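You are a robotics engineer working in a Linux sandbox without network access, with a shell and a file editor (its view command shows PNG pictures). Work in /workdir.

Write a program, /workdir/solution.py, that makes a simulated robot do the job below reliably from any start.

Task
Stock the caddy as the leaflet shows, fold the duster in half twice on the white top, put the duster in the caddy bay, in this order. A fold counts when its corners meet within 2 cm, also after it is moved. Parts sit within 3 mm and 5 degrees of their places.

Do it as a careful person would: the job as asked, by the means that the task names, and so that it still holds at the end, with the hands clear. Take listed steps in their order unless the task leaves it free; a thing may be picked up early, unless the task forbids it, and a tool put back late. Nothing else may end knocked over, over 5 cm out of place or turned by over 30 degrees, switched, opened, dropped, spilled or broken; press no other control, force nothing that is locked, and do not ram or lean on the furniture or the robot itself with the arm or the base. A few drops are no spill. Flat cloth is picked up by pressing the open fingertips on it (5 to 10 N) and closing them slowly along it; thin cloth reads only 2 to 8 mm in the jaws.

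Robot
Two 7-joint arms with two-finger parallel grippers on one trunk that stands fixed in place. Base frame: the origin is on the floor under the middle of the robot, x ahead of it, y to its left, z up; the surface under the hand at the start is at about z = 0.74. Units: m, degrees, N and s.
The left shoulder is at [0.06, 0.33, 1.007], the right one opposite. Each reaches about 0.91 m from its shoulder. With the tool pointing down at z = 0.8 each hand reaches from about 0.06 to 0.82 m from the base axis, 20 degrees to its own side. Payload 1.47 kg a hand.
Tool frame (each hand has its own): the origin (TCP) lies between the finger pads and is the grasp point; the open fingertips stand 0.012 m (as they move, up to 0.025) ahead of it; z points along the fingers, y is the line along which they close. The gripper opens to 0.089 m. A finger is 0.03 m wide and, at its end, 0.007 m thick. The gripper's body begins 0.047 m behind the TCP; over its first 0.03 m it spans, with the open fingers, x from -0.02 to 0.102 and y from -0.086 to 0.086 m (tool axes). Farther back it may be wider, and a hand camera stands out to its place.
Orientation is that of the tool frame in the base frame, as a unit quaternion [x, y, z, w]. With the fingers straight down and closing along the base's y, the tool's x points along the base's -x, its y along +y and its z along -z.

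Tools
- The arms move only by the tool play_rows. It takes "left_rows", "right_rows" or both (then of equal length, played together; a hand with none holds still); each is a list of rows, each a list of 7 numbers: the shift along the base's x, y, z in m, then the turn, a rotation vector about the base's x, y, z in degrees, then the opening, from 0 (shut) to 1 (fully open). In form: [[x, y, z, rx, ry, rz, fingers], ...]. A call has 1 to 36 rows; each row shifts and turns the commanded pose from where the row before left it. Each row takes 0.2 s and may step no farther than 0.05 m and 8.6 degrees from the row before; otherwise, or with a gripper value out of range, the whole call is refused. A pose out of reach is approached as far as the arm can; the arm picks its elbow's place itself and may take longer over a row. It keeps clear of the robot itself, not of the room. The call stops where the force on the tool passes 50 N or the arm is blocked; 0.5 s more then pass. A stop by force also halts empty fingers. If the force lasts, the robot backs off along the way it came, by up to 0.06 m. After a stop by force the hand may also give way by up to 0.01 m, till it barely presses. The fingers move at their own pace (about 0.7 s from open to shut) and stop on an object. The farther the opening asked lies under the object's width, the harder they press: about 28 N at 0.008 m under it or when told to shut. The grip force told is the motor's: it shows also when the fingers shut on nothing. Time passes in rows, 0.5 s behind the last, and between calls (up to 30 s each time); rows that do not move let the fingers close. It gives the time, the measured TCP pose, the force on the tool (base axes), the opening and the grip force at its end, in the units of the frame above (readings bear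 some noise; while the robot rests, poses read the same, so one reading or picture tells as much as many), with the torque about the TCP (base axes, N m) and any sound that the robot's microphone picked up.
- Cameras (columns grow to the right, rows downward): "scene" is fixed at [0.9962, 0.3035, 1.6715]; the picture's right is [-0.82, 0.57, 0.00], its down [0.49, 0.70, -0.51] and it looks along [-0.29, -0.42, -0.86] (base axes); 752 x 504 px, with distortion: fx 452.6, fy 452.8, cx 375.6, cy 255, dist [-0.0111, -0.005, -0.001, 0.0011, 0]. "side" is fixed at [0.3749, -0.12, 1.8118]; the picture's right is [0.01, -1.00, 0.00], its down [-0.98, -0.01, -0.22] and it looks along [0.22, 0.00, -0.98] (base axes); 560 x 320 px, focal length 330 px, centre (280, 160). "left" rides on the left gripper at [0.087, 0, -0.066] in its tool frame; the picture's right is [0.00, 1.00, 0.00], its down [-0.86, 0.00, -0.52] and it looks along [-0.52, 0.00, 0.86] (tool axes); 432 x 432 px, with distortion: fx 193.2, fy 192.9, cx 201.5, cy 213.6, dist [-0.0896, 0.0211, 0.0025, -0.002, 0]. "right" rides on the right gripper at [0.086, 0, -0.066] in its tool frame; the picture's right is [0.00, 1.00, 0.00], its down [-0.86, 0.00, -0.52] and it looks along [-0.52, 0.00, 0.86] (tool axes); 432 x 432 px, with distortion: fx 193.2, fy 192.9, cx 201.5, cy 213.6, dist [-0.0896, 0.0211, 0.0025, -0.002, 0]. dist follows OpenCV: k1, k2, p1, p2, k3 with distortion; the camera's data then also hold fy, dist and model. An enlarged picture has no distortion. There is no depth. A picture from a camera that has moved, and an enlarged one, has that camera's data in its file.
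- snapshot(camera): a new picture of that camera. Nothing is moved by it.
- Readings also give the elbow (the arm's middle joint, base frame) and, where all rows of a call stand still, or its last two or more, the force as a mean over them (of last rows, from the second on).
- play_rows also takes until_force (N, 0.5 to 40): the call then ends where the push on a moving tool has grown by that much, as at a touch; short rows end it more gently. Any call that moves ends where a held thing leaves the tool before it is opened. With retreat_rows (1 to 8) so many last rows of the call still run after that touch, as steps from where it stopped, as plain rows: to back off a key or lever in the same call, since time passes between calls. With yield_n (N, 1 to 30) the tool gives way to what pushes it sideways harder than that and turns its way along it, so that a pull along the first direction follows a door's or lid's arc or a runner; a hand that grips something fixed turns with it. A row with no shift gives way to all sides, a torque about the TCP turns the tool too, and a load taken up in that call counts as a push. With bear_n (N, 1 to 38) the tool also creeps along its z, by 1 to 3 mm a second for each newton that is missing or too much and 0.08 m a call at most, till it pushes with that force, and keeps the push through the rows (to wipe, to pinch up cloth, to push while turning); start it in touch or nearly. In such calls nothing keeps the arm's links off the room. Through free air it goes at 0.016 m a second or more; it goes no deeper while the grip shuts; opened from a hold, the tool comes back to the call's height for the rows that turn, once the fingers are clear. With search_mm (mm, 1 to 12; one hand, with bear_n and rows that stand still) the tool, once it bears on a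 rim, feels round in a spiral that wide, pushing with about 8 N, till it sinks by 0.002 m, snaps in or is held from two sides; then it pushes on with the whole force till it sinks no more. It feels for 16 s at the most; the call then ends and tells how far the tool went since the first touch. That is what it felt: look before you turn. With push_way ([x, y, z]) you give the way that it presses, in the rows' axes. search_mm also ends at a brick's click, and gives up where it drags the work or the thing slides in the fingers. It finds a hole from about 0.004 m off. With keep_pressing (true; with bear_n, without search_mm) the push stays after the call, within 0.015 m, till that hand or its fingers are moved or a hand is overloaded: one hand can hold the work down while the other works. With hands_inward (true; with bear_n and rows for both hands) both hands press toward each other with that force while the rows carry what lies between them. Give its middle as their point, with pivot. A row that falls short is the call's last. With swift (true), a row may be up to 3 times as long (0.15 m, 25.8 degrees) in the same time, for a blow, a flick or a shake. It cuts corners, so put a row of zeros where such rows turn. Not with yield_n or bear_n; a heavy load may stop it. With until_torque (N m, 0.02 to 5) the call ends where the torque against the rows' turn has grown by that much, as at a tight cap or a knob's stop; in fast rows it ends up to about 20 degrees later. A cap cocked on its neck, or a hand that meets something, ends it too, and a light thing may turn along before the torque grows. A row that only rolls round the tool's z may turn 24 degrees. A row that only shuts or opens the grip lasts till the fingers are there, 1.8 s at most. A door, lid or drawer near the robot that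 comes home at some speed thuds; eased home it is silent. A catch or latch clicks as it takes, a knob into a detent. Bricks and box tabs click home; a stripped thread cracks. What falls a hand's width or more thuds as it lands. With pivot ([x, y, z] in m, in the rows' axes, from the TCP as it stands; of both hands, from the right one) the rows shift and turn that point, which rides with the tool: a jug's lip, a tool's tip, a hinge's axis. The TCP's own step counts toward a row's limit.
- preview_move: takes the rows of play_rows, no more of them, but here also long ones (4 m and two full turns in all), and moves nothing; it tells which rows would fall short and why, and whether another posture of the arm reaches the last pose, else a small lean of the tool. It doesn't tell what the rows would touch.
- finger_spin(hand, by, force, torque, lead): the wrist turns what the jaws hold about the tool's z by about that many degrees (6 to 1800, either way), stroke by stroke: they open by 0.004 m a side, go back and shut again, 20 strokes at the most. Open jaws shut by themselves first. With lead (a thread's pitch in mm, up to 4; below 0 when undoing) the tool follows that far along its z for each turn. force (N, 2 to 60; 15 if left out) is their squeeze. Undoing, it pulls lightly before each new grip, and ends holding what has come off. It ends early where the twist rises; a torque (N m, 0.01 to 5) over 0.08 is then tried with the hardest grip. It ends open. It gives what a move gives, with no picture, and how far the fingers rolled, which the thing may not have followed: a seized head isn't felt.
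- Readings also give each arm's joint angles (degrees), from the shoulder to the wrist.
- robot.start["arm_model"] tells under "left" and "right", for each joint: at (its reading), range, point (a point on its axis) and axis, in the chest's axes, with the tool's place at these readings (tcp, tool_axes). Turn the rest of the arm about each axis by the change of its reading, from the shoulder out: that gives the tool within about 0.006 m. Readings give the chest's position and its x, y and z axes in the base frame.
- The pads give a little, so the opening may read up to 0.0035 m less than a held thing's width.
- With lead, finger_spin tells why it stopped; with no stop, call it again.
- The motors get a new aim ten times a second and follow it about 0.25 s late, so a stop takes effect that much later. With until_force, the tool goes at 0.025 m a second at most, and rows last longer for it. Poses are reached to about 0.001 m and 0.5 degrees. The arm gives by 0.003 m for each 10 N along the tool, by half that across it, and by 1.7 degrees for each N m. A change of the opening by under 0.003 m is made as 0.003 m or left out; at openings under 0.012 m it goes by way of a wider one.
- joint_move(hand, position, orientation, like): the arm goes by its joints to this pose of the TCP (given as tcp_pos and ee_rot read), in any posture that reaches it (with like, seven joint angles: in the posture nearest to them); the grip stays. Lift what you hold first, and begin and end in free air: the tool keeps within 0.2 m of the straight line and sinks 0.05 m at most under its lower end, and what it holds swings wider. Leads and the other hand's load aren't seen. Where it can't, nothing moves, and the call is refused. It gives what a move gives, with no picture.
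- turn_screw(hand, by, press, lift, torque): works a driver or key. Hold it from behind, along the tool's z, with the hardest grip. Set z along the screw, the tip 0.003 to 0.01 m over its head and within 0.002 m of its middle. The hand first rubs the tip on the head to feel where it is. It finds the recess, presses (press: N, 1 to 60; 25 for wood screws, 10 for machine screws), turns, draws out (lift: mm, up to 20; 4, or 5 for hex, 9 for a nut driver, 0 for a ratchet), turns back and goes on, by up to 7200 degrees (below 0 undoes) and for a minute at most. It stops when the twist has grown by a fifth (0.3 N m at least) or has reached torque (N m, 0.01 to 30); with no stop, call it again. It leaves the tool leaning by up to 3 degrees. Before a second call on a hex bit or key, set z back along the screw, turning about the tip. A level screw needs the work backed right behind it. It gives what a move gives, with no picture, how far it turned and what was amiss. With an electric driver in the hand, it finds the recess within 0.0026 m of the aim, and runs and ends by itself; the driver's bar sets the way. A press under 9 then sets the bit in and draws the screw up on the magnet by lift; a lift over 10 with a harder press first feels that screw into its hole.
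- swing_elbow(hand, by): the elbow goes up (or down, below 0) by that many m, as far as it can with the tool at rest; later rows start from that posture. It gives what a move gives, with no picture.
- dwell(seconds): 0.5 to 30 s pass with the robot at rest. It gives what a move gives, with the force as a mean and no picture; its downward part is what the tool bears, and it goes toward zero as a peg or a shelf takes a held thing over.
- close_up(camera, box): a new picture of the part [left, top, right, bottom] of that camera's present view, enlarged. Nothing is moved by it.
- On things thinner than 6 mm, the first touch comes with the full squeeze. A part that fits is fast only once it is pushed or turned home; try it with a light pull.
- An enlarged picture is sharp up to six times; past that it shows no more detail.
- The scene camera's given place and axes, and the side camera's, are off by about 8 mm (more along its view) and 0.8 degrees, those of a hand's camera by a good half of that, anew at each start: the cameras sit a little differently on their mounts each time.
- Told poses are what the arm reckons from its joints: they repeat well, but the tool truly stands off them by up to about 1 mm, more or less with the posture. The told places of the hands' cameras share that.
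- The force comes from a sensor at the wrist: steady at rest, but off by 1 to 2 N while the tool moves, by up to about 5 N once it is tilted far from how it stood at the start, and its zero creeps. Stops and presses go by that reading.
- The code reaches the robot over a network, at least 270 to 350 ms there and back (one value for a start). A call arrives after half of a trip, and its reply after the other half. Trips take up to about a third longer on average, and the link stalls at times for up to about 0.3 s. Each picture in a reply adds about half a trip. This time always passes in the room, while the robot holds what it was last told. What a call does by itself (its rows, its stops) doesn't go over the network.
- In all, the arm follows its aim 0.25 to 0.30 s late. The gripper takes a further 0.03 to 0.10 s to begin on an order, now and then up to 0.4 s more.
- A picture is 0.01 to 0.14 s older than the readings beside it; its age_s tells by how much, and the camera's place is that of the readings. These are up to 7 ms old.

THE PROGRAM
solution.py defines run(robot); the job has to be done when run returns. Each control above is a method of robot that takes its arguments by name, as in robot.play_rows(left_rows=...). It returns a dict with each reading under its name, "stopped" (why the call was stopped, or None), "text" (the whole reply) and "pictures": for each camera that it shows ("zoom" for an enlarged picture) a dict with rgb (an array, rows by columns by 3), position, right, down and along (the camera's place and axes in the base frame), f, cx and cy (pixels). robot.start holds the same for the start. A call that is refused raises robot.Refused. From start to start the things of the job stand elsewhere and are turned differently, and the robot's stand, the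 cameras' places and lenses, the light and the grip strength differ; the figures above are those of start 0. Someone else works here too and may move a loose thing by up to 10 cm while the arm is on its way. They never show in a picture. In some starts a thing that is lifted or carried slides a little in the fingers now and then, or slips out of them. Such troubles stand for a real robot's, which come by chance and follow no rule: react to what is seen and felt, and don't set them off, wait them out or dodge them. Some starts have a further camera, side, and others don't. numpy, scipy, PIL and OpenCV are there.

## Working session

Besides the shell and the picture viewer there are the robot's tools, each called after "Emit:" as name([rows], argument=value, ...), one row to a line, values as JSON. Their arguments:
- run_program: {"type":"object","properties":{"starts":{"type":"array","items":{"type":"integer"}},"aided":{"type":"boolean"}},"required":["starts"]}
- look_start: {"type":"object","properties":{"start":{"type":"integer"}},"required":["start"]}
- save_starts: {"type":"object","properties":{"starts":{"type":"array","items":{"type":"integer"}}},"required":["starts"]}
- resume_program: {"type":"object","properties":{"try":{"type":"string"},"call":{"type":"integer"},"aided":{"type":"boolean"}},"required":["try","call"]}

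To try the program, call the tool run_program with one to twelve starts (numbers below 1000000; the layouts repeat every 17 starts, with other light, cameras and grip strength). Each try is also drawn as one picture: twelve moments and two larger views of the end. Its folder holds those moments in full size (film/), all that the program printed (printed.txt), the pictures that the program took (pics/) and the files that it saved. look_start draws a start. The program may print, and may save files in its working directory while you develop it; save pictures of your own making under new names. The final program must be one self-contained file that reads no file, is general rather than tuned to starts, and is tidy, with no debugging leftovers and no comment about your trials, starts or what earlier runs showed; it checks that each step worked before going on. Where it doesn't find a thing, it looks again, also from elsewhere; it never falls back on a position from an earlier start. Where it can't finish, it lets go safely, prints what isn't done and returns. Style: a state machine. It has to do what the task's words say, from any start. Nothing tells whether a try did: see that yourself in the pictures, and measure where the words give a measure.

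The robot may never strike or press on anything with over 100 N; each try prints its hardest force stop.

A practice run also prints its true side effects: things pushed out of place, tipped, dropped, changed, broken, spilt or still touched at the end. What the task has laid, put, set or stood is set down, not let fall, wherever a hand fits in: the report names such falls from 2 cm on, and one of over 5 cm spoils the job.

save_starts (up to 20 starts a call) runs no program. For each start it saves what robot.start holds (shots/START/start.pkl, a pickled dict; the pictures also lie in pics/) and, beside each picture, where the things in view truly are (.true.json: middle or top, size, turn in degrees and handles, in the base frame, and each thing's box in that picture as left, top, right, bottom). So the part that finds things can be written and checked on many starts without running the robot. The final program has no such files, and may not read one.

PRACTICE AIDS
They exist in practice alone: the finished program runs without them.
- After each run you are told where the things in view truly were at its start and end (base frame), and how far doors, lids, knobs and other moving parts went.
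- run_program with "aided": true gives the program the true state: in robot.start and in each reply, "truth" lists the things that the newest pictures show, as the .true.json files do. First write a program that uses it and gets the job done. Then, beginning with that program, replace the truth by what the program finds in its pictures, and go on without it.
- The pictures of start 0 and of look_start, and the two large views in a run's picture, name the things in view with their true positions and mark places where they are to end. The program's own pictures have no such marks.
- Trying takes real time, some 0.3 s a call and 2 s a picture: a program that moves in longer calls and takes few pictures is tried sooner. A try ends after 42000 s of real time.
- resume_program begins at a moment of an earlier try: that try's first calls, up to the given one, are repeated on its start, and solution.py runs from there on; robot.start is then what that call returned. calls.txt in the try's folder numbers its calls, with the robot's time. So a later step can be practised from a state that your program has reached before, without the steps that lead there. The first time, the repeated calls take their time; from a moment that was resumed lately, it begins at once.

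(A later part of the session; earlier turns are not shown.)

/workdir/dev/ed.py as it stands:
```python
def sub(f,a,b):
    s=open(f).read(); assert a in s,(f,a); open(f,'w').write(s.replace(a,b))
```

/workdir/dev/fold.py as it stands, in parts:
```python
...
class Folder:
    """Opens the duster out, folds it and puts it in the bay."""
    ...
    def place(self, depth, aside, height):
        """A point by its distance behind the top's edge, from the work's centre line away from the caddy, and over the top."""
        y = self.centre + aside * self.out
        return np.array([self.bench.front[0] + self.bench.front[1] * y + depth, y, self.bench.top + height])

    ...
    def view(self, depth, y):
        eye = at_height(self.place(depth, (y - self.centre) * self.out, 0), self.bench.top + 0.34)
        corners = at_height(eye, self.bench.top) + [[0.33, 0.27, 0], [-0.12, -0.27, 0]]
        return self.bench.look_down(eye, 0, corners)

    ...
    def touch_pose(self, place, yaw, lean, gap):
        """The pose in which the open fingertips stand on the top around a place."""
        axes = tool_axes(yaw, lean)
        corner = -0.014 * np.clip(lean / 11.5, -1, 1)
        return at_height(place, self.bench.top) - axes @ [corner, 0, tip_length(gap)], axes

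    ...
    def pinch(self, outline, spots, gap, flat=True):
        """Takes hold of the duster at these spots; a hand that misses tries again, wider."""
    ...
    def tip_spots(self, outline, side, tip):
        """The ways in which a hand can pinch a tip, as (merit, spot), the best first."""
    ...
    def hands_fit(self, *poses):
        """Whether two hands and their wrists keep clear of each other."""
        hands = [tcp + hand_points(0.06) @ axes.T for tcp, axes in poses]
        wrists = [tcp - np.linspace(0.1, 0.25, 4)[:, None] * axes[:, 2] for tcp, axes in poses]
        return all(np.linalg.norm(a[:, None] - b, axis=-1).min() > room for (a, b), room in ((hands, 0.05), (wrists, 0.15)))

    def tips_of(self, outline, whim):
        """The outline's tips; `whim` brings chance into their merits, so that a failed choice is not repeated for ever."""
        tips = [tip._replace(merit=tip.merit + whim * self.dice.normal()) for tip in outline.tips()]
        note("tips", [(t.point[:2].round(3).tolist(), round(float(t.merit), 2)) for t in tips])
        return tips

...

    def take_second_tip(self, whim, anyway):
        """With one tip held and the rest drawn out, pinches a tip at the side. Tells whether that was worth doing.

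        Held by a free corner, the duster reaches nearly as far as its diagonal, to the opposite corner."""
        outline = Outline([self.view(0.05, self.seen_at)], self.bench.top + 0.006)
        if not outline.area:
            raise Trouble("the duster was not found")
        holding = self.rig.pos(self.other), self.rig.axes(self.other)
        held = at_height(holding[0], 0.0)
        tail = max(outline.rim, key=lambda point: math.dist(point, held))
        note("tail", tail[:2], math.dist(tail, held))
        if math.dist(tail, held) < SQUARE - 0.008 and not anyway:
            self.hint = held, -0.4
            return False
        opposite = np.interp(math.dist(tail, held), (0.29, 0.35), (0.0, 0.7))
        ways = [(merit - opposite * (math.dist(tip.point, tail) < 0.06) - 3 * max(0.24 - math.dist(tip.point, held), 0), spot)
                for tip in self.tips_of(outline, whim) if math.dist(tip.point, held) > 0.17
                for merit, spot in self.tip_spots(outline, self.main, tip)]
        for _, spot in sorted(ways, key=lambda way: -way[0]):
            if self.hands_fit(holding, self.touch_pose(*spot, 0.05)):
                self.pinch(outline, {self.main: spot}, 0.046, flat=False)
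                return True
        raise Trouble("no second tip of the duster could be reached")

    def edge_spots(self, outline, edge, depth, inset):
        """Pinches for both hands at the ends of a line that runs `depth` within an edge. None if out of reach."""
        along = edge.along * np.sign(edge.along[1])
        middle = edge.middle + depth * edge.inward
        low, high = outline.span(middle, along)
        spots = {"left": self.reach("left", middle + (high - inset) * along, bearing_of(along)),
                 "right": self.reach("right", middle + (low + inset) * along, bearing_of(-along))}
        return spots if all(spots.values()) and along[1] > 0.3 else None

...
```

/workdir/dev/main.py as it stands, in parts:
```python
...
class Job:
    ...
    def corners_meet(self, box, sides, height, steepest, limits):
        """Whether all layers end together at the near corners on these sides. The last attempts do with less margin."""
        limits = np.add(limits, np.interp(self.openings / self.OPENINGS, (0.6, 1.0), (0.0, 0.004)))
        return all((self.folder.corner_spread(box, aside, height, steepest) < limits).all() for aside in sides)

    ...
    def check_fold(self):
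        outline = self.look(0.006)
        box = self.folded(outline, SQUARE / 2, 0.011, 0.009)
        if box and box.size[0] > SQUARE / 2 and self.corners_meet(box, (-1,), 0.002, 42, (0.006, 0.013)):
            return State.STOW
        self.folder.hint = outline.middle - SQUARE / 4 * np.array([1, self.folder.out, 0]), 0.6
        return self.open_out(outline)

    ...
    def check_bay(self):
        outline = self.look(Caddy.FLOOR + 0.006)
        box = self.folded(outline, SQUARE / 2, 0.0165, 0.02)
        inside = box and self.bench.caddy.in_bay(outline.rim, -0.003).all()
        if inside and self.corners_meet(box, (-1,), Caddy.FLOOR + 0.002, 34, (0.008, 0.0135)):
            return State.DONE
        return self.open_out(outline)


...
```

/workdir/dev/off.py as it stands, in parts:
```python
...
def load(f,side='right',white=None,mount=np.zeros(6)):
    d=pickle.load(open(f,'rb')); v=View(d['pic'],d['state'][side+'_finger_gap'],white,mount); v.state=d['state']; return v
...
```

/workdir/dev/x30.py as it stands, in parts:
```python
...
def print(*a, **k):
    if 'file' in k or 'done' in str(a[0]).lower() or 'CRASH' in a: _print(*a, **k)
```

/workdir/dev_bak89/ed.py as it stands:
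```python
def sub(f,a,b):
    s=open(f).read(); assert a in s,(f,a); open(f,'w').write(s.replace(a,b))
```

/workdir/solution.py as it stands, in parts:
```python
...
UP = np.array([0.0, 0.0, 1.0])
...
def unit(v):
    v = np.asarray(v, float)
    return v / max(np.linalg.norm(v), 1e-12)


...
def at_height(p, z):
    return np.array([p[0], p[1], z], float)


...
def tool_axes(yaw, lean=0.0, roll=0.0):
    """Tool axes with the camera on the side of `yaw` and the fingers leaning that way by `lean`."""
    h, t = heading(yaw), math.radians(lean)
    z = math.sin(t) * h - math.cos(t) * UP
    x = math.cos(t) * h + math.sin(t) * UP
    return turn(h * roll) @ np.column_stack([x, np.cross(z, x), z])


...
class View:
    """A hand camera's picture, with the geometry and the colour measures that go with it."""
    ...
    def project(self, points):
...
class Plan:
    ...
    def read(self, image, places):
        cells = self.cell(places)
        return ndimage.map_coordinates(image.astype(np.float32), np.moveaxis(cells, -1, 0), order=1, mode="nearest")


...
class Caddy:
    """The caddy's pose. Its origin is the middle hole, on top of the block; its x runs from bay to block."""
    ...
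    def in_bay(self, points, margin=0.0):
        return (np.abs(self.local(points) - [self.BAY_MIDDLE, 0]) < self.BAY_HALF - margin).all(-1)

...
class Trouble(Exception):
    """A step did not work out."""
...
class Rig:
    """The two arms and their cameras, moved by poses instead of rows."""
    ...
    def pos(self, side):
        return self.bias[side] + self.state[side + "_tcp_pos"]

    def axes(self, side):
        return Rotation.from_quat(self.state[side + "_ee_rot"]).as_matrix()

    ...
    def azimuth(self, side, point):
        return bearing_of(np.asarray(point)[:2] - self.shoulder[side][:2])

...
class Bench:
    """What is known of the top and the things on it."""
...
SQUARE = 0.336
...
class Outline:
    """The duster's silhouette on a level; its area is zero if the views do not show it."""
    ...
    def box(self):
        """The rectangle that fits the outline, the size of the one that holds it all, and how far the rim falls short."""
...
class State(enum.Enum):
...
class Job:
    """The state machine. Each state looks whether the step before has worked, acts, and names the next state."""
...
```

View /workdir/v/a.png

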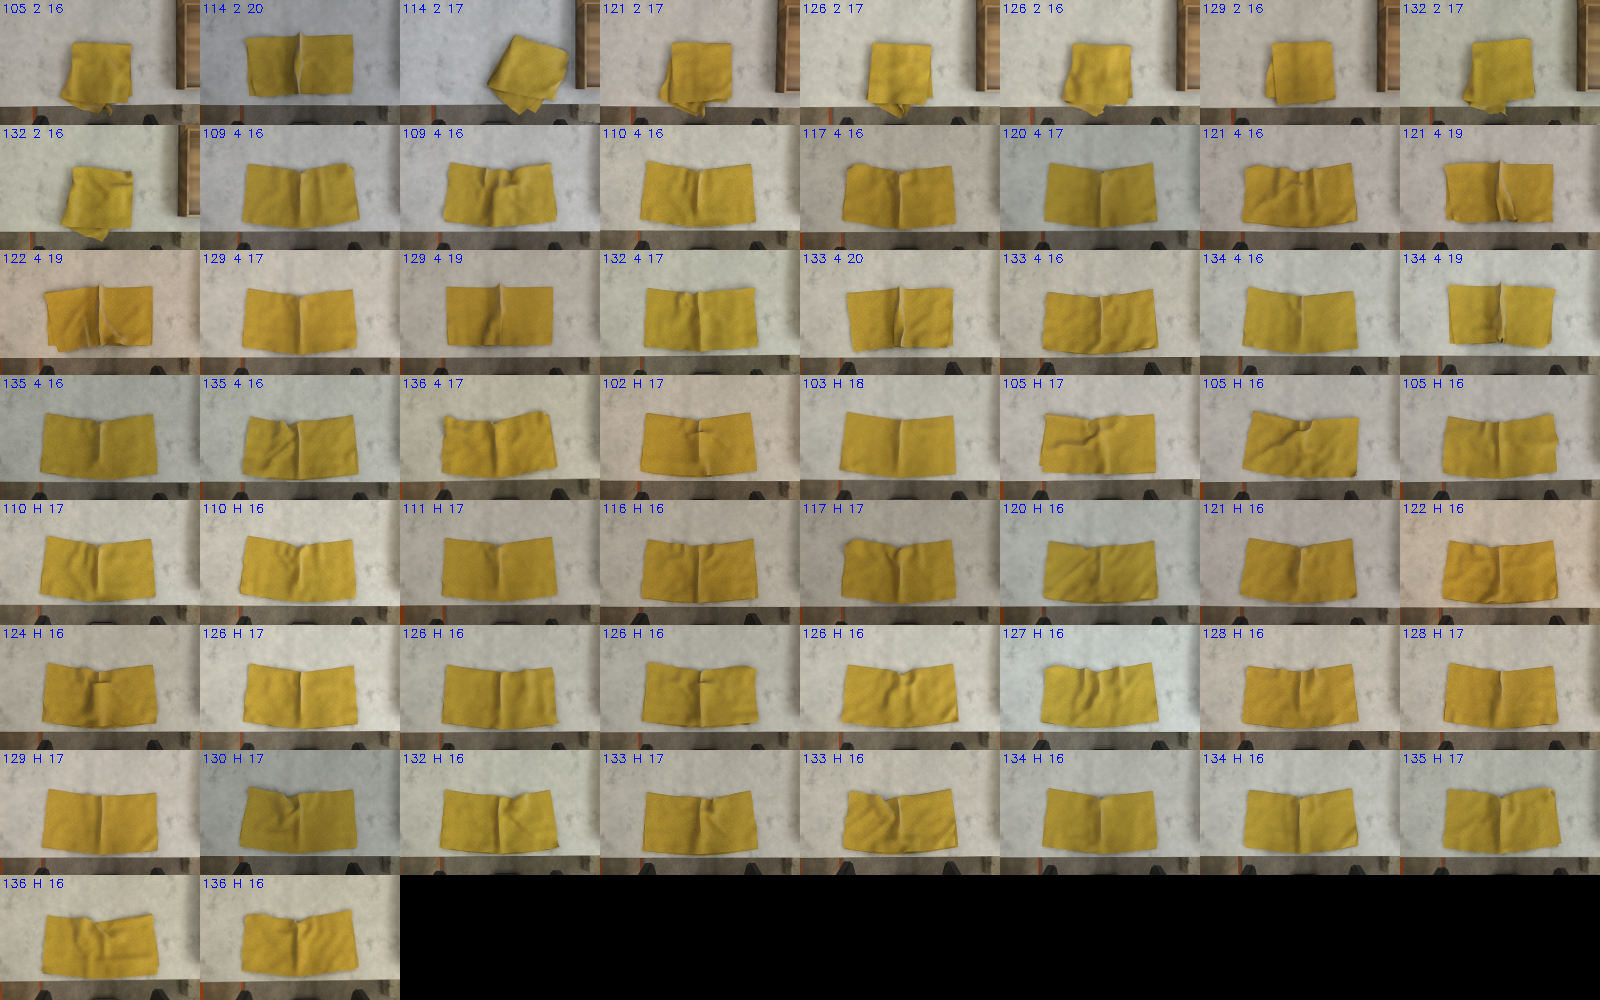

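```bash
cd /workdir; python3 - <<'E'
import glob,re
for f in sorted(glob.glob('runs/*/log.txt')):
    L=[l.strip() for l in open(f,errors='ignore')]
    out=[]
    for i,l in enumerate(L):
        if 'STATE FOLD_TWICE' in l or "STATE', 'FOLD_TWICE" in l:
            j=next((k for k in range(i+1,len(L)) if 'STATE' in L[k]),len(L))
            seg=L[i:j]
            if any('took' in x for x in seg) or not any('BY ' in x for x in seg):
                g=[[round(float(v)*1e3,1) for v in re.findall(r'\d\.\d+',x.split('gaps')[1])] for x in seg if 'gaps' in x]
                b=next((x for x in L[j:j+14] if 'box' in x),'')
                out.append(f"{g} {L[j][-30:] if j<len(L) else ''} {b[-62:]}")
    for o in out: print(f[5:-8],o)
E
cat dev/x25.py dev/x27.py | head -50
```

```text
040_start3 [] # STATE TURN_ROUND 842.3 0.6218 -0.0146] -1.5368 [0.1695 0.1667] [0.1736 0.1707] 0.0037
041_start0 [] # STATE TURN_ROUND 680.1 0.6166 -0.0094] -3.0631 [0.1724 0.1634] [0.1792 0.1674] 0.0045
041_start1 [] # STATE TURN_ROUND 616.0 [0.6434 0.0102] -1.0911 [0.2182 0.2053] [0.2349 0.2179] 0.0487
041_start5 [] # STATE TURN_ROUND 821.5 0.6178 -0.0167] -1.7213 [0.1704 0.1673] [0.176  0.1709] 0.0037
041_start7 [] # STATE TURN_ROUND 567.0 0.6197 -0.0196] -2.1501 [0.1666 0.1678] [0.1737 0.1731] 0.0074
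041_start8 [] # STATE TURN_ROUND 734.1 0.62   -0.0163] -1.3331 [0.17   0.1672] [0.1736 0.1739] 0.0047
041_start9 [] # STATE TURN_ROUND 644.8 0.6161 -0.0193] -3.0198 [0.1691 0.1653] [0.1747 0.1699] 0.0035
042_start7 [[5.3, 5.3]] # STATE TURN_ROUND 593.1 0.6199 -0.0164] -0.7914 [0.1696 0.1673] [0.1753 0.1723] 0.0046
043_start12 [[4.0, 4.5]] # STATE TURN_ROUND 750.9  [ 0.6014 -0.0158] 0.3014 [0.1627 0.1641] [0.172 0.176] 0.0129
043_start12 [[3.2, 3.2]] # STATE TURN_ROUND 1463.3 [ 0.6082 -0.017 ] -0.4409 [0.1565 0.1693] [0.164 0.182] 0.0129
043_start13 [[6.0, 3.1], [3.9]] # STATE TURN_ROUND 607.9 0.6127 -0.0201] -7.8938 [0.1776 0.1657] [0.1866 0.1696] 0.0117
043_start13 [[6.5, 3.9]] # STATE TURN_ROUND 992.4 x [ 0.6044 -0.0169] 1.762 [0.1785 0.1622] [0.184 0.17 ] 0.0211
043_start13 [[3.9, 4.4]] # STATE TURN_ROUND 1437.9 [ 0.6018 -0.0179] -0.9479 [0.1694 0.1693] [0.184 0.174] 0.0107
043_start14 [[2.7, 2.4], [4.4, 4.0]] # STATE TURN_ROUND 924.7  [ 0.6052 -0.0096] 0.6534 [0.1761 0.1659] [0.184 0.17 ] 0.0087
043_start14 [[3.6, 2.7], [3.2]] # STATE TURN_ROUND 1331.2 0.6138 -0.0202] -8.2999 [0.1676 0.1648] [0.1761 0.1753] 0.0111
043_start14 [[3.6, 2.7], [2.7], [4.4]] # STATE TURN_ROUND 2187.7 .5823 -0.0218] -20.2482 [0.1567 0.1631] [0.1713 0.173 ] 0.0194
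043_start15 [[6.8, 2.7], [3.1], [4.8]] # STATE TURN_ROUND 761.5 .5977 -0.0303] -17.2957 [0.1745 0.1745] [0.1864 0.187 ] 0.0305
043_start15 [] # STATE FOLD_TWICE 1416.3  [0.6562 0.006 ] -15.7382 [0.1701 0.3396] [0.185  0.3497] 0.01
043_start15 [] # STATE FOLD_TWICE 1440.7 0.6562 0.0061] -15.7342 [0.1699 0.3395] [0.1851 0.3498] 0.0105
043_start15 [] # STATE OPEN_OUT 1464.3 
043_start15 [[3.7, 2.7], [4.8]] # STATE TURN_ROUND 1848.2 0.6177 -0.0211] -6.7185 [0.1744 0.1661] [0.1816 0.1715] 0.0132
043_start16 [[4.0, 3.5]] # STATE TURN_ROUND 1527.5  0.6129 -0.0125] 1.1409 [0.1465 0.1622] [0.1546 0.1768] 0.0075
043_start21 [[4.0, 2.5], [2.5], [2.5]] # STATE FOLD_TWICE 687.9 0.6542 0.0082] -15.3047 [0.1769 0.278 ] [0.1942 0.2968] 0.0709
043_start23 [[4.3, 2.4], [4.3]] # STATE TURN_ROUND 594.1 0.6102 -0.0233] -8.5632 [0.1769 0.1688] [0.1854 0.1745] 0.0124
043_start23 [[5.2, 7.6]] # STATE TURN_ROUND 1316.7 [ 0.6036 -0.0162] -0.1613 [0.1631 0.1667] [0.176 0.172] 0.0119
043_start25 [[2.1, 2.5], [4.0, 4.0]] # STATE TURN_ROUND 576.1 [ 0.6036 -0.0171] -0.5138 [0.174  0.1659] [0.186 0.172] 0.0077
043_start25 [[2.1, 2.5], [2.9, 4.0], [3.2]] # STATE TURN_ROUND 978.6  0.5975 -0.0088] 4.7931 [0.175  0.1704] [0.1796 0.1855] 0.0105
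043_start26 [[2.3, 2.3], [3.7, 2.8], [3.2]] # STATE TURN_ROUND 714.3 0.6134 -0.0069] -5.8099 [0.2053 0.1838] [0.2155 0.1986] 0.0515
043_start26 [[4.4, 3.9]] # STATE TURN_ROUND 1456.2  0.6169 -0.0151] -1.5177 [0.171  0.1631] [0.1753 0.172 ] 0.004
043_start28 [[2.3, 2.9], [4.0, 2.9], [2.9]] # STATE FOLD_TWICE 823.8 0.6506 0.0014] -21.7806 [0.166  0.2582] [0.1812 0.2725] 0.0619
043_start28 [[4.0, 2.9], [4.0]] # STATE TURN_ROUND 1539.6 .6088 -0.0216] -10.2407 [0.1781 0.1725] [0.1878 0.1816] 0.0163
043_start4 [[5.9, 4.3]] # STATE TURN_ROUND 1024.5 ox [ 0.6018 -0.0191] 0.5153 [0.1729 0.1691] [0.18  0.178] 0.01
043_start4 [[3.6, 7.3]] # STATE TURN_ROUND 1570.5 [ 0.6211 -0.0114] 3.612 [0.1963 0.1684] [0.2038 0.1736] 0.0425
043_start6 [[4.7, 2.9], [3.6]] # STATE TURN_ROUND 1093.6  0.6022 -0.0106] -9.637 [0.1707 0.1621] [0.1782 0.1687] 0.0119
044_start7 [[4.2, 4.6]] # STATE TURN_ROUND 601.0 0.6152 -0.0189] -1.6878 [0.167  0.1649] [0.1716 0.1689] 0.0055
045_start31 [[2.0, 5.2]] # STATE TURN_ROUND 635.4  0.6164 -0.0166] -3.8452 [0.1706 0.168 ] [0.1759 0.1755] 0.005
045_start31 [[2.0, 3.2]] # STATE TURN_ROUND 1490.0 0.6169 -0.018 ] -4.8543 [0.1735 0.1648] [0.1779 0.1727] 0.0054
045_start32 [[4.1, 4.3]] # STATE TURN_ROUND 585.1 0.613  -0.0189] -4.3208 [0.1677 0.1684] [0.1721 0.1733] 0.0036
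045_start33 [[4.1, 6.7]] # STATE TURN_ROUND 638.3  0.6182 -0.0181] -2.8161 [0.1711 0.1685] [0.1752 0.1748] 0.005
045_start33 [[2.4, 2.7]] # STATE TURN_ROUND 1101.8 [0.6325 0.026 ] -5.3084 [0.19   0.2428] [0.2012 0.2585] 0.0519
045_start33 [[3.5, 2.4]] # STATE TURN_ROUND 1691.4 0.6399 -0.005 ] -2.3887 [0.2122 0.185 ] [0.2301 0.1989] 0.0584
045_start34 [[3.2, 2.9]] # STATE TURN_ROUND 784.1 0.6302 0.0261] -13.7754 [0.1715 0.2632] [0.1861 0.2797] 0.0603
045_start34 [[6.1, 2.5]] # STATE TURN_ROUND 1329.7 x [0.6382 0.0091] -2.2553 [0.204  0.2122] [0.218 0.22 ] 0.0423
045_start34 [[2.2, 3.2]] # STATE TURN_ROUND 1816.4 [0.637  0.0223] -4.1992 [0.1959 0.2393] [0.2114 0.252 ] 0.0483
045_start35 [[2.3, 5.3]] # STATE TURN_ROUND 621.5 0.6194 -0.0197] -3.9036 [0.1702 0.1673] [0.1749 0.1738] 0.0036
045_start35 [[2.3, 2.3]] # STATE TURN_ROUND 1162.4 [0.6409 0.0187] -6.0371 [0.2036 0.2477] [0.2114 0.2637] 0.0576
045_start35 [[2.1, 2.3]] # STATE TURN_ROUND 1614.4 0.6315 0.0283] -15.4044 [0.1729 0.2683] [0.1883 0.2912] 0.0601
045_start36 [[4.5, 2.9]] # STATE TURN_ROUND 891.9  0.6303 -0.0019] -0.7305 [0.1984 0.1935] [0.2108 0.2066] 0.034
045_start36 [[1.9, 2.9]] # STATE TURN_ROUND 1204.8 ox [0.632  0.0108] 0.4201 [0.1996 0.2015] [0.214 0.216] 0.0352
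045_start36 [[2.9, 2.4]] # STATE TURN_ROUND 1670.9 [0.6369 0.0262] -4.6294 [0.2008 0.2497] [0.2005 0.2741] 0.0627
045_start37 [[3.5, 2.8]] # STATE TURN_ROUND 837.1 ox [0.6243 0.0026] 0.1377 [0.1973 0.1999] [0.212 0.216] 0.0341
045_start37 [[3.8, 2.8]] # STATE TURN_ROUND 1133.0  [ 0.633  -0.0112] 1.1423 [0.2093 0.1657] [0.22  0.174] 0.0473
045_start37 [[2.4, 2.4]] # STATE TURN_ROUND 2052.8 0.6242 0.032 ] -15.1314 [0.1732 0.2752] [0.1886 0.2941] 0.0686
045_start39 [[4.3, 3.5]] # STATE TURN_ROUND 1238.6 0.6202 -0.0184] -2.5696 [0.1683 0.1666] [0.1728 0.1729] 0.0037
048_start31 [[0.0], [4.0]] # STATE STOW 628.5 0.552  0.0131] -19.4772 [0.1666 0.1724] [0.1754 0.1813] 0.0462
049_start31 [[2.8], [4.8]] # STATE STOW 645.3  [ 0.5488 -0.0067] 0.3709 [0.1662 0.1748] [0.174 0.184] 0.0177
050_start31 [[3.2], [4.0]] # STATE STOW 643.6  0.5544 -0.0243] 4.7527 [0.1705 0.167 ] [0.177  0.1726] 0.0151
051_start31 [[2.8], [4.4]] # STATE STOW 648.4 [ 0.5857 -0.0039] 6.1189 [0.1816 0.1716] [0.1944 0.1833] 0.015
052_start31 [[2.0], [4.0]] # STATE STOW 644.2  [0.5881 0.0478] 3.4427 [0.1761 0.1131] [0.1925 0.1198] 0.0159
053_start31 [[4400.0], [6000.0]] # STATE STOW 633.3  [0.6247 0.0107] 41.818 [0.1234 0.1848] [0.1384 0.1977] 0.0414
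054_start31 [[4800.0], [4400.0]] # STATE STOW 635.7 [ 0.5899 -0.0112] -0.6812 [0.1675 0.1676] [0.172 0.168] 0.0028
055_start32 [[2000.0], [2300.0]] # STATE STOW 582.8 [ 0.5769 -0.0279] -1.3199 [0.1925 0.1964] [0.212 0.21 ] 0.0323
056_start33 [[4300.0], [4300.0]] # STATE STOW 642.5 0.5919 -0.0083] -0.9551 [0.1675 0.1661] [0.1721 0.168 ] 0.0017
057_start35 [[3900.0], [5500.0]] # STATE STOW 623.1 [ 0.5896 -0.0117] -0.2334 [0.1682 0.1666] [0.17  0.168] 0.0014
058_start32 [[2300.0], [3200.0], [6100.0]] # STATE STOW 595.9 0.5939 -0.0019] -4.6743 [0.1725 0.1695] [0.1802 0.18  ] 0.0171
059_start39 [[4900.0], [5200.0]] # STATE STOW 1244.5 0.5918 -0.0096] -0.7088 [0.1678 0.1664] [0.1701 0.1692] 0.0035
061_start32 [[2300.0], [2300.0], [2300.0], [2300.0]] # STATE STOW 578.0 0.5788 -0.0279] -1.3714 [0.1884 0.2086] [0.2037 0.2207] 0.0424
062_start32 [[7500.0], [2300.0], [6100.0], [2900.0]] # STATE STOW 584.5  0.5696 -0.0342] -2.8298 [0.1999 0.2167] [0.2162 0.2291] 0.046
063_start32 [[4100.0], [4100.0], [8700.0], [4900.0]] # STATE STOW 572.6 box [ 0.5901 -0.0115] 0.2644 [0.1671 0.1656] [0.17 0.17] 0.002
065_start42 [[4.0], [2.3]] # STATE OPEN_OUT 942.5 
065_start42 [[3.6], [2.6]] # STATE OPEN_OUT 1886.5 
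065_start42 [[3.6], [2.3]] # STATE OPEN_OUT 2458.7 
065_start43 [[4.3], [3.2]] # STATE STOW 1022.3  0.535  -0.0149] 3.8164 [0.1098 0.1737] [0.1169 0.181 ] 0.0154
065_start43 [[1.9], [7.2]] # STATE STOW 1705.0  0.5776 -0.0368] 8.0517 [0.2008 0.1716] [0.213  0.1855] 0.0394
065_start44 [[3.9], [2.7]] # STATE OPEN_OUT 663.7 
065_start44 [[3.9], [4.5]] # STATE STOW 974.6 0.5882 -0.0181] -1.4569 [0.1685 0.1662] [0.1724 0.1705] 0.0033
065_start44 [[2.4], [2.4]] # STATE OPEN_OUT 2113.0 
065_start45 [[4.0], [2.5]] # STATE OPEN_OUT 902.3 
065_start45 [[4.5], [2.5]] # STATE OPEN_OUT 1207.9 
065_start45 [[2.5], [2.5]] # STATE OPEN_OUT 1683.7 
065_start45 [[2.5], [2.7]] # STATE OPEN_OUT 2163.3 
065_start46 [[3.9], [4.4]] # STATE STOW 604.4 0.5854 -0.0201] -2.2901 [0.1729 0.1691] [0.1761 0.1769] 0.0085
065_start46 [[4.4], [2.3]] # STATE OPEN_OUT 1813.5 
065_start47 [[3.6], [2.5]] # STATE OPEN_OUT 701.6 
065_start47 [] # STATE FOLD_TWICE 1216.5 ox [0.5833 0.0492] 0.6034 [0.1651 0.3344] [0.17  0.338] 0.0059
065_start47 [[2.5], [3.1]] # STATE OPEN_OUT 1296.3 
065_start47 [[2.8], [4.8]] # STATE STOW 1670.5 x [ 0.5879 -0.025 ] 0.153 [0.1694 0.1637] [0.172 0.166] 0.0097
065_start47 [[4.8], [2.5]] # STATE OPEN_OUT 2457.8 
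065_start48 [[3.9], [2.8]] # STATE OPEN_OUT 908.4 
065_start48 [[3.9], [2.5]] # STATE OPEN_OUT 1231.5 
065_start48 [[3.9], [3.9]] # STATE STOW 1810.1  0.5869 -0.0205] 0.6332 [0.1679 0.1644] [0.1713 0.1677] 0.0018
065_start49 [[3.5], [3.2]] # STATE STOW 1322.5 
065_start50 [[4.8], [3.5]] # STATE STOW 839.4 [ 0.5854 -0.0168] -0.1263 [0.1748 0.1671] [0.18  0.168] 0.0089
065_start50 [[3.5], [2.6]] # STATE OPEN_OUT 1819.5 
065_start50 [[7.7], [10.2]] # STATE STOW 2126.8 0.5679 -0.0452] -0.7616 [0.1999 0.2076] [0.2084 0.2197] 0.0427
065_start51 [[4.4], [3.6]] # STATE STOW 865.4 x [0.5454 0.0283] -0.7029 [0.1344 0.1669] [0.142 0.18 ] 0.0202
065_start52 [[4.1], [2.4]] # STATE OPEN_OUT 643.4 
065_start52 [[4.1], [2.4]] # STATE OPEN_OUT 1096.1 
065_start52 [[4.9], [2.4]] # STATE OPEN_OUT 2038.3 
065_start52 [[4.1], [2.4]] # STATE OPEN_OUT 2400.8 
065_start53 [[3.9], [2.3]] # STATE OPEN_OUT 849.9 
065_start53 [[2.1], [2.8]] # STATE OPEN_OUT 1734.9 
066_start44 [[3.9]]  
067_start44 [[3.9]]  
068_start44 [[3.6], [], [3.6, 3.6], []] # STATE STOW 658.8 0.5935 -0.0126] -4.6103 [0.1766 0.168 ] [0.1842 0.1723] 0.0103
069_start44 [[3.9], [], [3.9, 0.0], []]  
070_start44 [[3.9], [], [3.9, 0.0], []]  
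071_start44 [[3.9], [], [3.9, 4.5], []] # STATE STOW 641.7 [0.5793 0.0448] -5.4989 [0.1729 0.115 ] [0.1881 0.1233] 0.0322
072_start44 []  
073_start44 [[3.9], [], [3.9, 4.5], []] # STATE STOW 651.0  0.6024 -0.0405] 4.6635 [0.1706 0.1656] [0.1759 0.1691] 0.0027
074_start54 [[4.1], [4.1, 4.3]] # STATE STOW 769.0  0.6024 -0.0413] 5.7973 [0.1696 0.1656] [0.1748 0.1695] 0.0026
074_start54 [[4.1], [4.1, 4.9]] # STATE STOW 1268.8  0.5982 -0.0418] 3.6459 [0.1692 0.1655] [0.1736 0.1686] 0.0022
074_start54 [[3.5], [3.5, 4.3]] # STATE STOW 1673.2  0.5991 -0.0428] 5.3852 [0.1687 0.1654] [0.1735 0.1693] 0.0031
074_start55 [[3.1], [3.1, 4.7]] # STATE STOW 898.9  0.5978 -0.0397] 8.0773 [0.1709 0.1683] [0.1748 0.1731] 0.0052
074_start55 [[3.9], [3.9, 4.7]] # STATE STOW 1789.7  0.5994 -0.0411] 5.2131 [0.1703 0.1658] [0.1734 0.1699] 0.0025
074_start56 [[7.0], [7.0, 4.5]] # STATE STOW 676.8  0.6002 -0.0411] 6.4787 [0.1695 0.1657] [0.1744 0.1692] 0.0034
074_start56 [[2.6], [2.6, 11.2]] # STATE STOW 1645.2 [ 0.5752 -0.0063] 0.957 [0.1894 0.219 ] [0.2072 0.2309] 0.0449
074_start57 [[3.3], [3.3, 7.9]] # STATE STOW 777.5  0.5935 -0.037 ] 1.0945 [0.1712 0.1668] [0.1751 0.1725] 0.0069
074_start57 [[4.0], [4.0, 4.8]] # STATE STOW 1299.0 [ 0.5931 -0.0397] 1.1335 [0.177  0.1661] [0.1823 0.1696] 0.009
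074_start57 [[3.5], [3.5, 4.4]] # STATE STOW 1932.0  0.5982 -0.0462] 2.7626 [0.1684 0.167 ] [0.1717 0.1719] 0.0039
074_start58 [[4.8], [4.8, 4.0]] # STATE STOW 1189.8  0.6017 -0.0431] 6.8582 [0.17   0.1669] [0.1748 0.1706] 0.0027
074_start58 [[2.4], [2.4, 3.6]] # STATE STOW 1729.8 [ 0.5844 -0.0364] -0.0468 [0.1737 0.1826] [0.186 0.192] 0.0207
074_start58 [[4.0], [4.0, 3.6]] # STATE STOW 2055.9  0.5924 -0.041 ] 4.0033 [0.177  0.1664] [0.182  0.1702] 0.0099
074_start59 [[4.8], [4.8, 7.3]] # STATE STOW 612.8  0.5939 -0.0401] 1.6119 [0.1712 0.1652] [0.1769 0.1684] 0.0038
074_start59 [[3.9], [3.9, 4.8]] # STATE STOW 1037.2  0.5966 -0.041 ] 2.8097 [0.1691 0.1654] [0.1721 0.1695] 0.0025
074_start59 [[3.6], [3.6, 4.5]] # STATE STOW 1730.8  0.5996 -0.0438] 5.4666 [0.1695 0.1656] [0.1752 0.1696] 0.0033
074_start60 [[2.7], [2.7, 4.4]] # STATE STOW 837.8  [ 0.5947 -0.0375] 0.9439 [0.1737 0.1697] [0.18  0.174] 0.0135
074_start61 [[2.5], [2.5, 3.2]] # STATE OPEN_OUT 1019.4 
074_start62 [[3.6], [3.6, 6.0]] # STATE STOW 844.0 [ 0.5979 -0.0443] 2.6642 [0.1696 0.1675] [0.1738 0.1706] 0.003
074_start62 [[5.6], [5.6, 4.8]] # STATE STOW 1397.0  0.591  -0.0452] -4.8921 [0.1724 0.1799] [0.1816 0.1867] 0.018
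074_start63 [[3.6], [3.6, 4.3]] # STATE STOW 640.8 [ 0.6039 -0.043 ] 4.9196 [0.1699 0.1657] [0.1741 0.1701] 0.003
074_start63 [[2.9], [2.9, 4.1]] # STATE STOW 1155.3  [ 0.5927 -0.0372] 2.0067 [0.1832 0.1693] [0.196 0.184] 0.0161
074_start64 [[4.0], [4.0, 4.3]] # STATE STOW 753.6  [ 0.5994 -0.0432] 5.472 [0.1699 0.1652] [0.1738 0.1707] 0.004
074_start64 [[3.7], [3.7, 5.9]] # STATE STOW 1414.3  [ 0.5946 -0.0389] 0.1206 [0.1729 0.1647] [0.178 0.17 ] 0.0039
074_start65 [[4.4], [4.4, 4.0]] # STATE STOW 744.4  0.5953 -0.0423] 2.0491 [0.1708 0.1651] [0.1745 0.1684] 0.0057
074_start65 [[4.0], [4.0, 4.8]] # STATE STOW 1378.5  0.5959 -0.0428] 5.5034 [0.1673 0.1654] [0.1721 0.1698] 0.0054
074_start65 [[2.7], [2.7, 6.3]] # STATE STOW 1818.3 0.5853 -0.0406] -0.2872 [0.1767 0.1698] [0.1846 0.1774] 0.0202
074_start65 [[6.3], [6.3, 7.1]] # STATE STOW 2338.7 box [ 0.5902 -0.0393] 1.7376 [0.1783 0.172 ] [0.19 0.18] 0.016
079_start66 [[3.9], [3.9, 4.7]] # STATE CHECK_FOLD 668.1  0.6037 -0.0415] 5.1086 [0.1693 0.1658] [0.1749 0.1685] 0.0023
079_start66 [[2.0], [2.0, 44.5]] # STATE FOLD_TWICE 1268.9  [0.6031 0.0431] 1.2548 [0.1639 0.318 ] [0.1751 0.3266] 0.0167
079_start67 [[5.3], [5.3, 4.5]] # STATE CHECK_FOLD 841.5  0.6002 -0.0465] 6.1806 [0.171  0.1649] [0.1763 0.1684] 0.0025
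079_start67 [[4.0], [4.0, 4.5]] # STATE CHECK_FOLD 1422.1  0.5999 -0.0443] 4.7709 [0.1689 0.1645] [0.1747 0.1688] 0.0028
079_start67 [[4.0], [4.0, 4.5]] # STATE CHECK_FOLD 2275.0  0.5947 -0.0477] 6.6434 [0.1695 0.1645] [0.1731 0.1705] 0.0044
079_start68 [[4.4], [4.4, 4.4]] # STATE CHECK_FOLD 957.3  0.6017 -0.0439] 4.7098 [0.1703 0.1669] [0.175  0.1705] 0.0038
079_start68 [[4.0], [4.0, 4.4]] # STATE CHECK_FOLD 1482.0  0.6014 -0.0417] 4.9013 [0.1695 0.166 ] [0.1759 0.1693] 0.0038
079_start69 [[2.5], [2.5, 43.9]] # STATE FOLD_TWICE 794.8  [0.5932 0.0463] -2.831 [0.1663 0.3202] [0.184  0.3321] 0.0175
079_start69 [[2.9], [2.9, 44.3]] # STATE FOLD_TWICE 1267.9  [0.5992 0.0547] -2.638 [0.1695 0.3239] [0.1819 0.3336] 0.0158
079_start70 [[4.6], [4.6, 4.9]] # STATE CHECK_FOLD 776.5 [ 0.5939 -0.0399] 3.667 [0.1693 0.1653] [0.1735 0.1698] 0.0027
079_start70 [[4.2], [4.2, 5.3]] # STATE CHECK_FOLD 1398.4  0.5974 -0.0412] 5.6736 [0.1694 0.1658] [0.1749 0.1697] 0.0027
079_start71 [[4.0], [4.0, 4.7]] # STATE CHECK_FOLD 1037.7  0.6009 -0.0416] 3.3503 [0.1694 0.1654] [0.1729 0.1698] 0.0023
079_start71 [[4.3], [4.3, 2.5]] # STATE OPEN_OUT 1550.0 
079_start72 [[4.0], [4.0, 5.6]] # STATE CHECK_FOLD 609.9  0.5957 -0.0382] 2.2703 [0.1688 0.1654] [0.172  0.1686] 0.0026
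079_start72 [[5.6], [5.6, 4.3]] # STATE CHECK_FOLD 1860.1  0.5924 -0.0395] 2.4214 [0.1708 0.166 ] [0.1754 0.1711] 0.0105
079_start73 [[4.4], [4.4, 4.4]] # STATE CHECK_FOLD 751.7  0.596  -0.0444] 4.4164 [0.1696 0.1653] [0.174  0.1694] 0.0023
079_start73 [[4.0], [4.0, 6.0]] # STATE CHECK_FOLD 1122.9  0.597  -0.0411] 2.7513 [0.1697 0.1646] [0.1748 0.1685] 0.0032
079_start73 [] # STATE FOLD_TWICE 2098.1 [0.5846 0.0447] -1.0024 [0.1653 0.3349] [0.1717 0.3427] 0.0058
079_start73 [] # STATE FOLD_TWICE 2143.3 [0.5839 0.0447] -1.1404 [0.1659 0.3346] [0.1705 0.3421] 0.0071
079_start73 [] # STATE OPEN_OUT 2189.4 
079_start74 [[4.3], [4.3, 4.3]] # STATE CHECK_FOLD 1233.3  0.5927 -0.042 ] 2.9787 [0.1725 0.1663] [0.1778 0.1698] 0.0046
079_start74 [[3.9], [3.9, 4.3]] # STATE CHECK_FOLD 1850.3  0.5983 -0.0447] 5.5836 [0.1698 0.1662] [0.1738 0.1704] 0.0022
079_start75 [[4.1], [4.1, 4.9]] # STATE CHECK_FOLD 751.2  0.5969 -0.0416] 1.9767 [0.1699 0.1667] [0.1742 0.1702] 0.0076
079_start75 [[2.3], [2.3, 44.1]] # STATE FOLD_TWICE 1621.8  [0.5985 0.0525] -1.106 [0.1626 0.3065] [0.1714 0.3138] 0.0254
079_start75 [[2.3], [2.3, 43.5]] # STATE FOLD_TWICE 2113.4 [0.5941 0.0494] -0.9324 [0.1684 0.3188] [0.1818 0.3301] 0.0251
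079_start76 [] # STATE FOLD_TWICE 880.6 [0.5865 0.0447] -0.1946 [0.1656 0.3351] [0.1714 0.341 ] 0.0038
079_start77 [[4.2], [4.2, 4.6]] # STATE CHECK_FOLD 903.0 [ 0.5986 -0.0368] 6.374 [0.1692 0.1663] [0.1744 0.1698] 0.0028
079_start77 [[4.6], [4.6, 4.9]] # STATE CHECK_FOLD 1747.7  0.5989 -0.0356] 5.7521 [0.1716 0.1656] [0.1761 0.1704] 0.0038

def shot(rig, tag, half=0.23):
    q = (np.array([0.56, 0.06, 0.79]) - SCENE['position']); z = q @ SCENE['along']
    u, v = SCENE['cx'] + SCENE['f'] * (q @ SCENE['right']) / z, SCENE['cy'] + SCENE['f'] * (q @ SCENE['down']) / z
    h = SCENE['f'] * half / z; H, W = SCENE['rgb'].shape[:2]
    u, v = np.clip(u, h, W - h), np.clip(v, h, H - h)
    rig.call('close_up', camera='scene', box=[int(u - h), int(v - h), int(u + h), int(v + h)])
    tell(tag)
def tell(tag):
    c = own(); D = sorted(round(1e3 * math.dist(p, q)) for p, q in itertools.combinations(c, 2))
    note('SHOT', DBG['pic'], tag, D, np.round(1e3 * (c - [0.4965, 0, 0.74])).astype(int).tolist())
_resumed = resumed
def resumed(robot, start):
    global SCENE
    start = '065_start' + os.getcwd().split('start')[-1].split('/')[0] if start == 'cwd' else start
    SCENE = pickle.load(open(f'/workdir/runs/{start}/start.pkl', 'rb'))['pictures']['scene']
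    return _resumed(robot, start)
Job.recover = lambda self: State.DONE
def fold_twice(self):
    f, rig = self.folder, self.rig
    up = 0.06 * UP
    for far_lean in (0, -8):
        tcp, axes = f.touch_pose(np.array([0.677, 0.05, 0]), 0, far_lean, 0.02)
        if far_lean: tcp = tcp - [0.014 * 8 / 11.5, 0, 0] * np.array([-1, 0, 0])
        f.bench.travel(tcp + up + 0.012 * UP, axes, 0.0, 'left')
        tcp, axes = f.touch_pose(np.array([0.54, 0.05, 0]), 0, 48, 0.02)
        rig.swing('right', tcp + up + 0.05 * UP - [0.03, 0, 0], axes, [17, 36, 28, 110, -75, 35, 101])
        rig.go('right', (tcp + up + 0.009 * UP - [0.03, 0, 0], axes, 0.044))
        for lean in (40, 35, 30, 25):
            tcp, axes = f.touch_pose(np.array([0.54, 0.05, 0]), 0, lean, 0.02)
            note('try', far_lean, lean, rig.go('right', (tcp + up + 0.009 * UP - [0.03, 0, 0], axes)), rig.go('right', (tcp + up + 0.009 * UP, axes), speed=0.03))
        tcp, axes = f.touch_pose(np.array([0.50, 0.05, 0]), 0, 48, 0.02)
        rig.go('right', (tcp + up + 0.009 * UP, axes))
    return State.DONE
Job.fold_twice = fold_twice
Job.finish = lambda self: None
```

```bash
cd /workdir/dev; export OMP_NUM_THREADS=1 OPENBLAS_NUM_THREADS=1; python3 - <<'E'
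from ed import sub
s=open('fold.py').read()
i=s.index('    def take_second_tip('); j=s.index('    def edge_spots(')
s=s[:i]+'''    def take_second_tip(self, whim, anyway):
        """With one tip held and the rest drawn out, pinches a tip at the side. Tells whether there was one worth taking.

        The farthest tip is the corner opposite to the held one; the two corners next to that stand out to the sides."""
        outline = Outline([self.view(0.05, self.seen_at)], self.bench.top + 0.006)
        if not outline.area:
            raise Trouble("the duster was not found")
        holding = self.rig.pos(self.other), self.rig.axes(self.other)
        held = at_height(holding[0], 0.0)
        tail = max(outline.rim, key=lambda point: math.dist(point, held))
        across = self.out * np.cross(UP, unit(tail - held))

        def promise(offset):
            return np.interp(offset @ across, (-0.15, 0.0, 0.15), (1.8, 0.0, 2.4)) - 20 * max(0.26 - np.linalg.norm(offset), 0)

        ways = [(merit + promise(tip.point - held), spot) for tip in self.tips_of(outline, whim)
                if math.dist(tip.point, held) > 0.17 for merit, spot in self.tip_spots(outline, self.main, tip)]
        for worth, spot in sorted(ways, key=lambda way: -way[0]):
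            if (worth > 0.5 or anyway) and self.hands_fit(holding, self.touch_pose(*spot, 0.05)):
                self.pinch(outline, {self.main: spot}, 0.046, flat=False)
                return True
        self.hint = held, -0.4
        return False

'''+s[j:]
open('fold.py','w').write(s)
sub('main.py','(0.6, 1.0), (0.0, 0.004)','(0.5, 1.0), (0.0, 0.004)')
sub('main.py','42, (0.006, 0.013)','42, (0.009, 0.0135)')
sub('main.py','''        inside = box and self.bench.caddy.in_bay(outline.rim, -0.003).all()
''','''        unrucked = box and box.size.min() > SQUARE / 2 - 0.007
        inside = unrucked and self.bench.caddy.in_bay(outline.rim, -0.003).all()
''')
E
./clean; awk 'length>130' ../solution.py
cat > an17.py <<'E'
import sys,pickle,json,glob,collections,types
sys.path.insert(0,'/workdir')
from solution import *
cv2.setNumThreads(1)
S={k[-3:]:v for k,v in pickle.load(open('setups.pkl','rb')).items()}
rows=[d for d in pickle.load(open('/tmp/rows.pkl','rb')) if d['kind'] in('two','drop')]
start=pickle.load(open(glob.glob('/workdir/runs/065_*/start.pkl')[0],'rb'))
rig=Rig(types.SimpleNamespace(start=start)); b=Bench(rig); b.front=[0.495,0.0]; b.caddy=Caddy([0.857,-0.375,0.768],0); F=Folder(b)
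end=F.place(0.15,0.32,0.04); rig.state['left_tcp_pos']=end; rig.state['left_ee_rot']=Rotation.from_matrix(tool_axes(rig.azimuth('left',end),10)).as_quat()
c=collections.Counter(); ims=[]; P=[]
for d in rows[3::14]:
    W,m,top=S[d['r']]; p=json.load(open(d['view'][:-3]+'json')); p['rgb']=cv2.imread(d['view'])[:,:,::-1]; v=View(p,0.0889,W['right'],m)
    F.view=lambda *a:v; got=[]; F.pinch=lambda o,s,*a,**k:got.append(s['right'])
    r=F.take_second_tip(0.1,False); c[d['kind'],r]+=1
    im=cv2.imread(d['view'])
    if 'p' in d: cv2.circle(im,tuple(v.project(at_height(d['p'],top)).astype(int).tolist()),10,(0,0,255),3)
    if got: cv2.circle(im,tuple(v.project(at_height(got[0][0],top)).astype(int).tolist()),7,(255,0,0),-1); P.append([*got[0][0][:2],*got[0][1:]])
    h=im.shape[0]; ims.append(cv2.resize(im[h//8:h*7//8],(176,132),interpolation=cv2.INTER_AREA))
print(c,np.min(P,0),np.max(P,0)); old=np.array([d['p'] for d in rows if 'p' in d]); print(old.min(0),old.max(0))
ims=ims[:54]
cv2.imwrite('/workdir/v/a.png',np.vstack([np.hstack(ims[i:i+9]) for i in range(0,54,9)]))
E
time python3 an17.py
```

```text
2206 ../solution.py
Counter({('two', True): 33, ('drop', True): 19, ('drop', False): 6}) [ 5.2e-01  6.0e-03 -1.2e+02 -3.5e+01] [ 0.764  0.148 45.    35.   ]
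[ 0.50706759 -0.04733251] [0.79136302 0.19538708]
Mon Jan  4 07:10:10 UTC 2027
real	0m30.676s
user	0m28.664s
sys	0m1.610s
```

View /workdir/v/a.png

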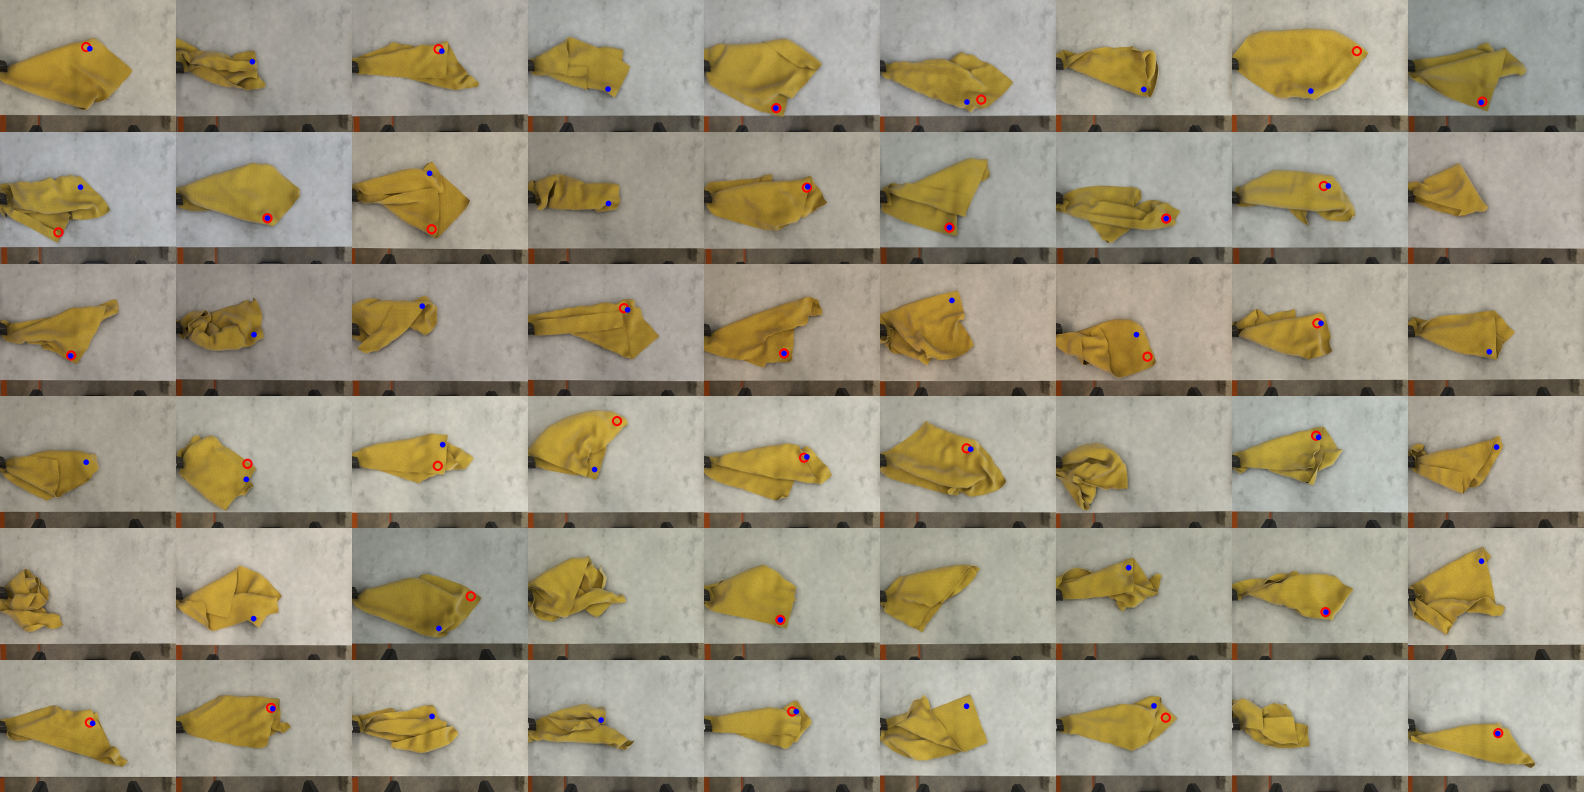

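```bash
cd /workdir/dev; export OMP_NUM_THREADS=1 OPENBLAS_NUM_THREADS=1; python3 - <<'E'
from ed import sub
sub('fold.py','''        across = self.out * np.cross(UP, unit(tail - held))
''','''        across = self.out * np.cross(UP, unit(tail - held))
        least = 0.5 if math.dist(tail, held) > SQUARE - 0.008 else 1.3
''')
sub('fold.py','worth > 0.5 or anyway','worth > least or anyway')
sub('fold.py','''        The farthest tip is the corner opposite to the held one; the two corners next to that stand out to the sides."""''',
'''        Held by a free corner, the duster trails out to the opposite one, and the other two corners stand out to the sides."""''')
E
./clean; awk 'length>130' ../solution.py; python3 an17.py; cp ../solution.py /workdir/dev/final_candidate.txt
cat >> ../solution.py <<'E'


import time
_open_out, _began = Job.open_out, time.time()


def _capped(self, outline=None):
    if time.time() - _began > 132 * 60 or self.rig.state["time_s"] > 2850:
        print("TEST CAP after", self.openings, "openings,", round((time.time() - _began) / 60), "min")
        self.openings = self.OPENINGS
        return State.OPEN_OUT
    return _open_out(self, outline)


Job.open_out = _capped
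E
python3 -m py_compile ../solution.py
```

```text
2207 ../solution.py
Counter({('two', True): 31, ('drop', False): 13, ('drop', True): 12, ('two', False): 2}) [ 5.2e-01  6.0e-03 -1.2e+02 -3.5e+01] [ 0.764  0.138 45.    35.   ]
[ 0.50706759 -0.04733251] [0.79136302 0.19538708]
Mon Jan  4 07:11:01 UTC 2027
```

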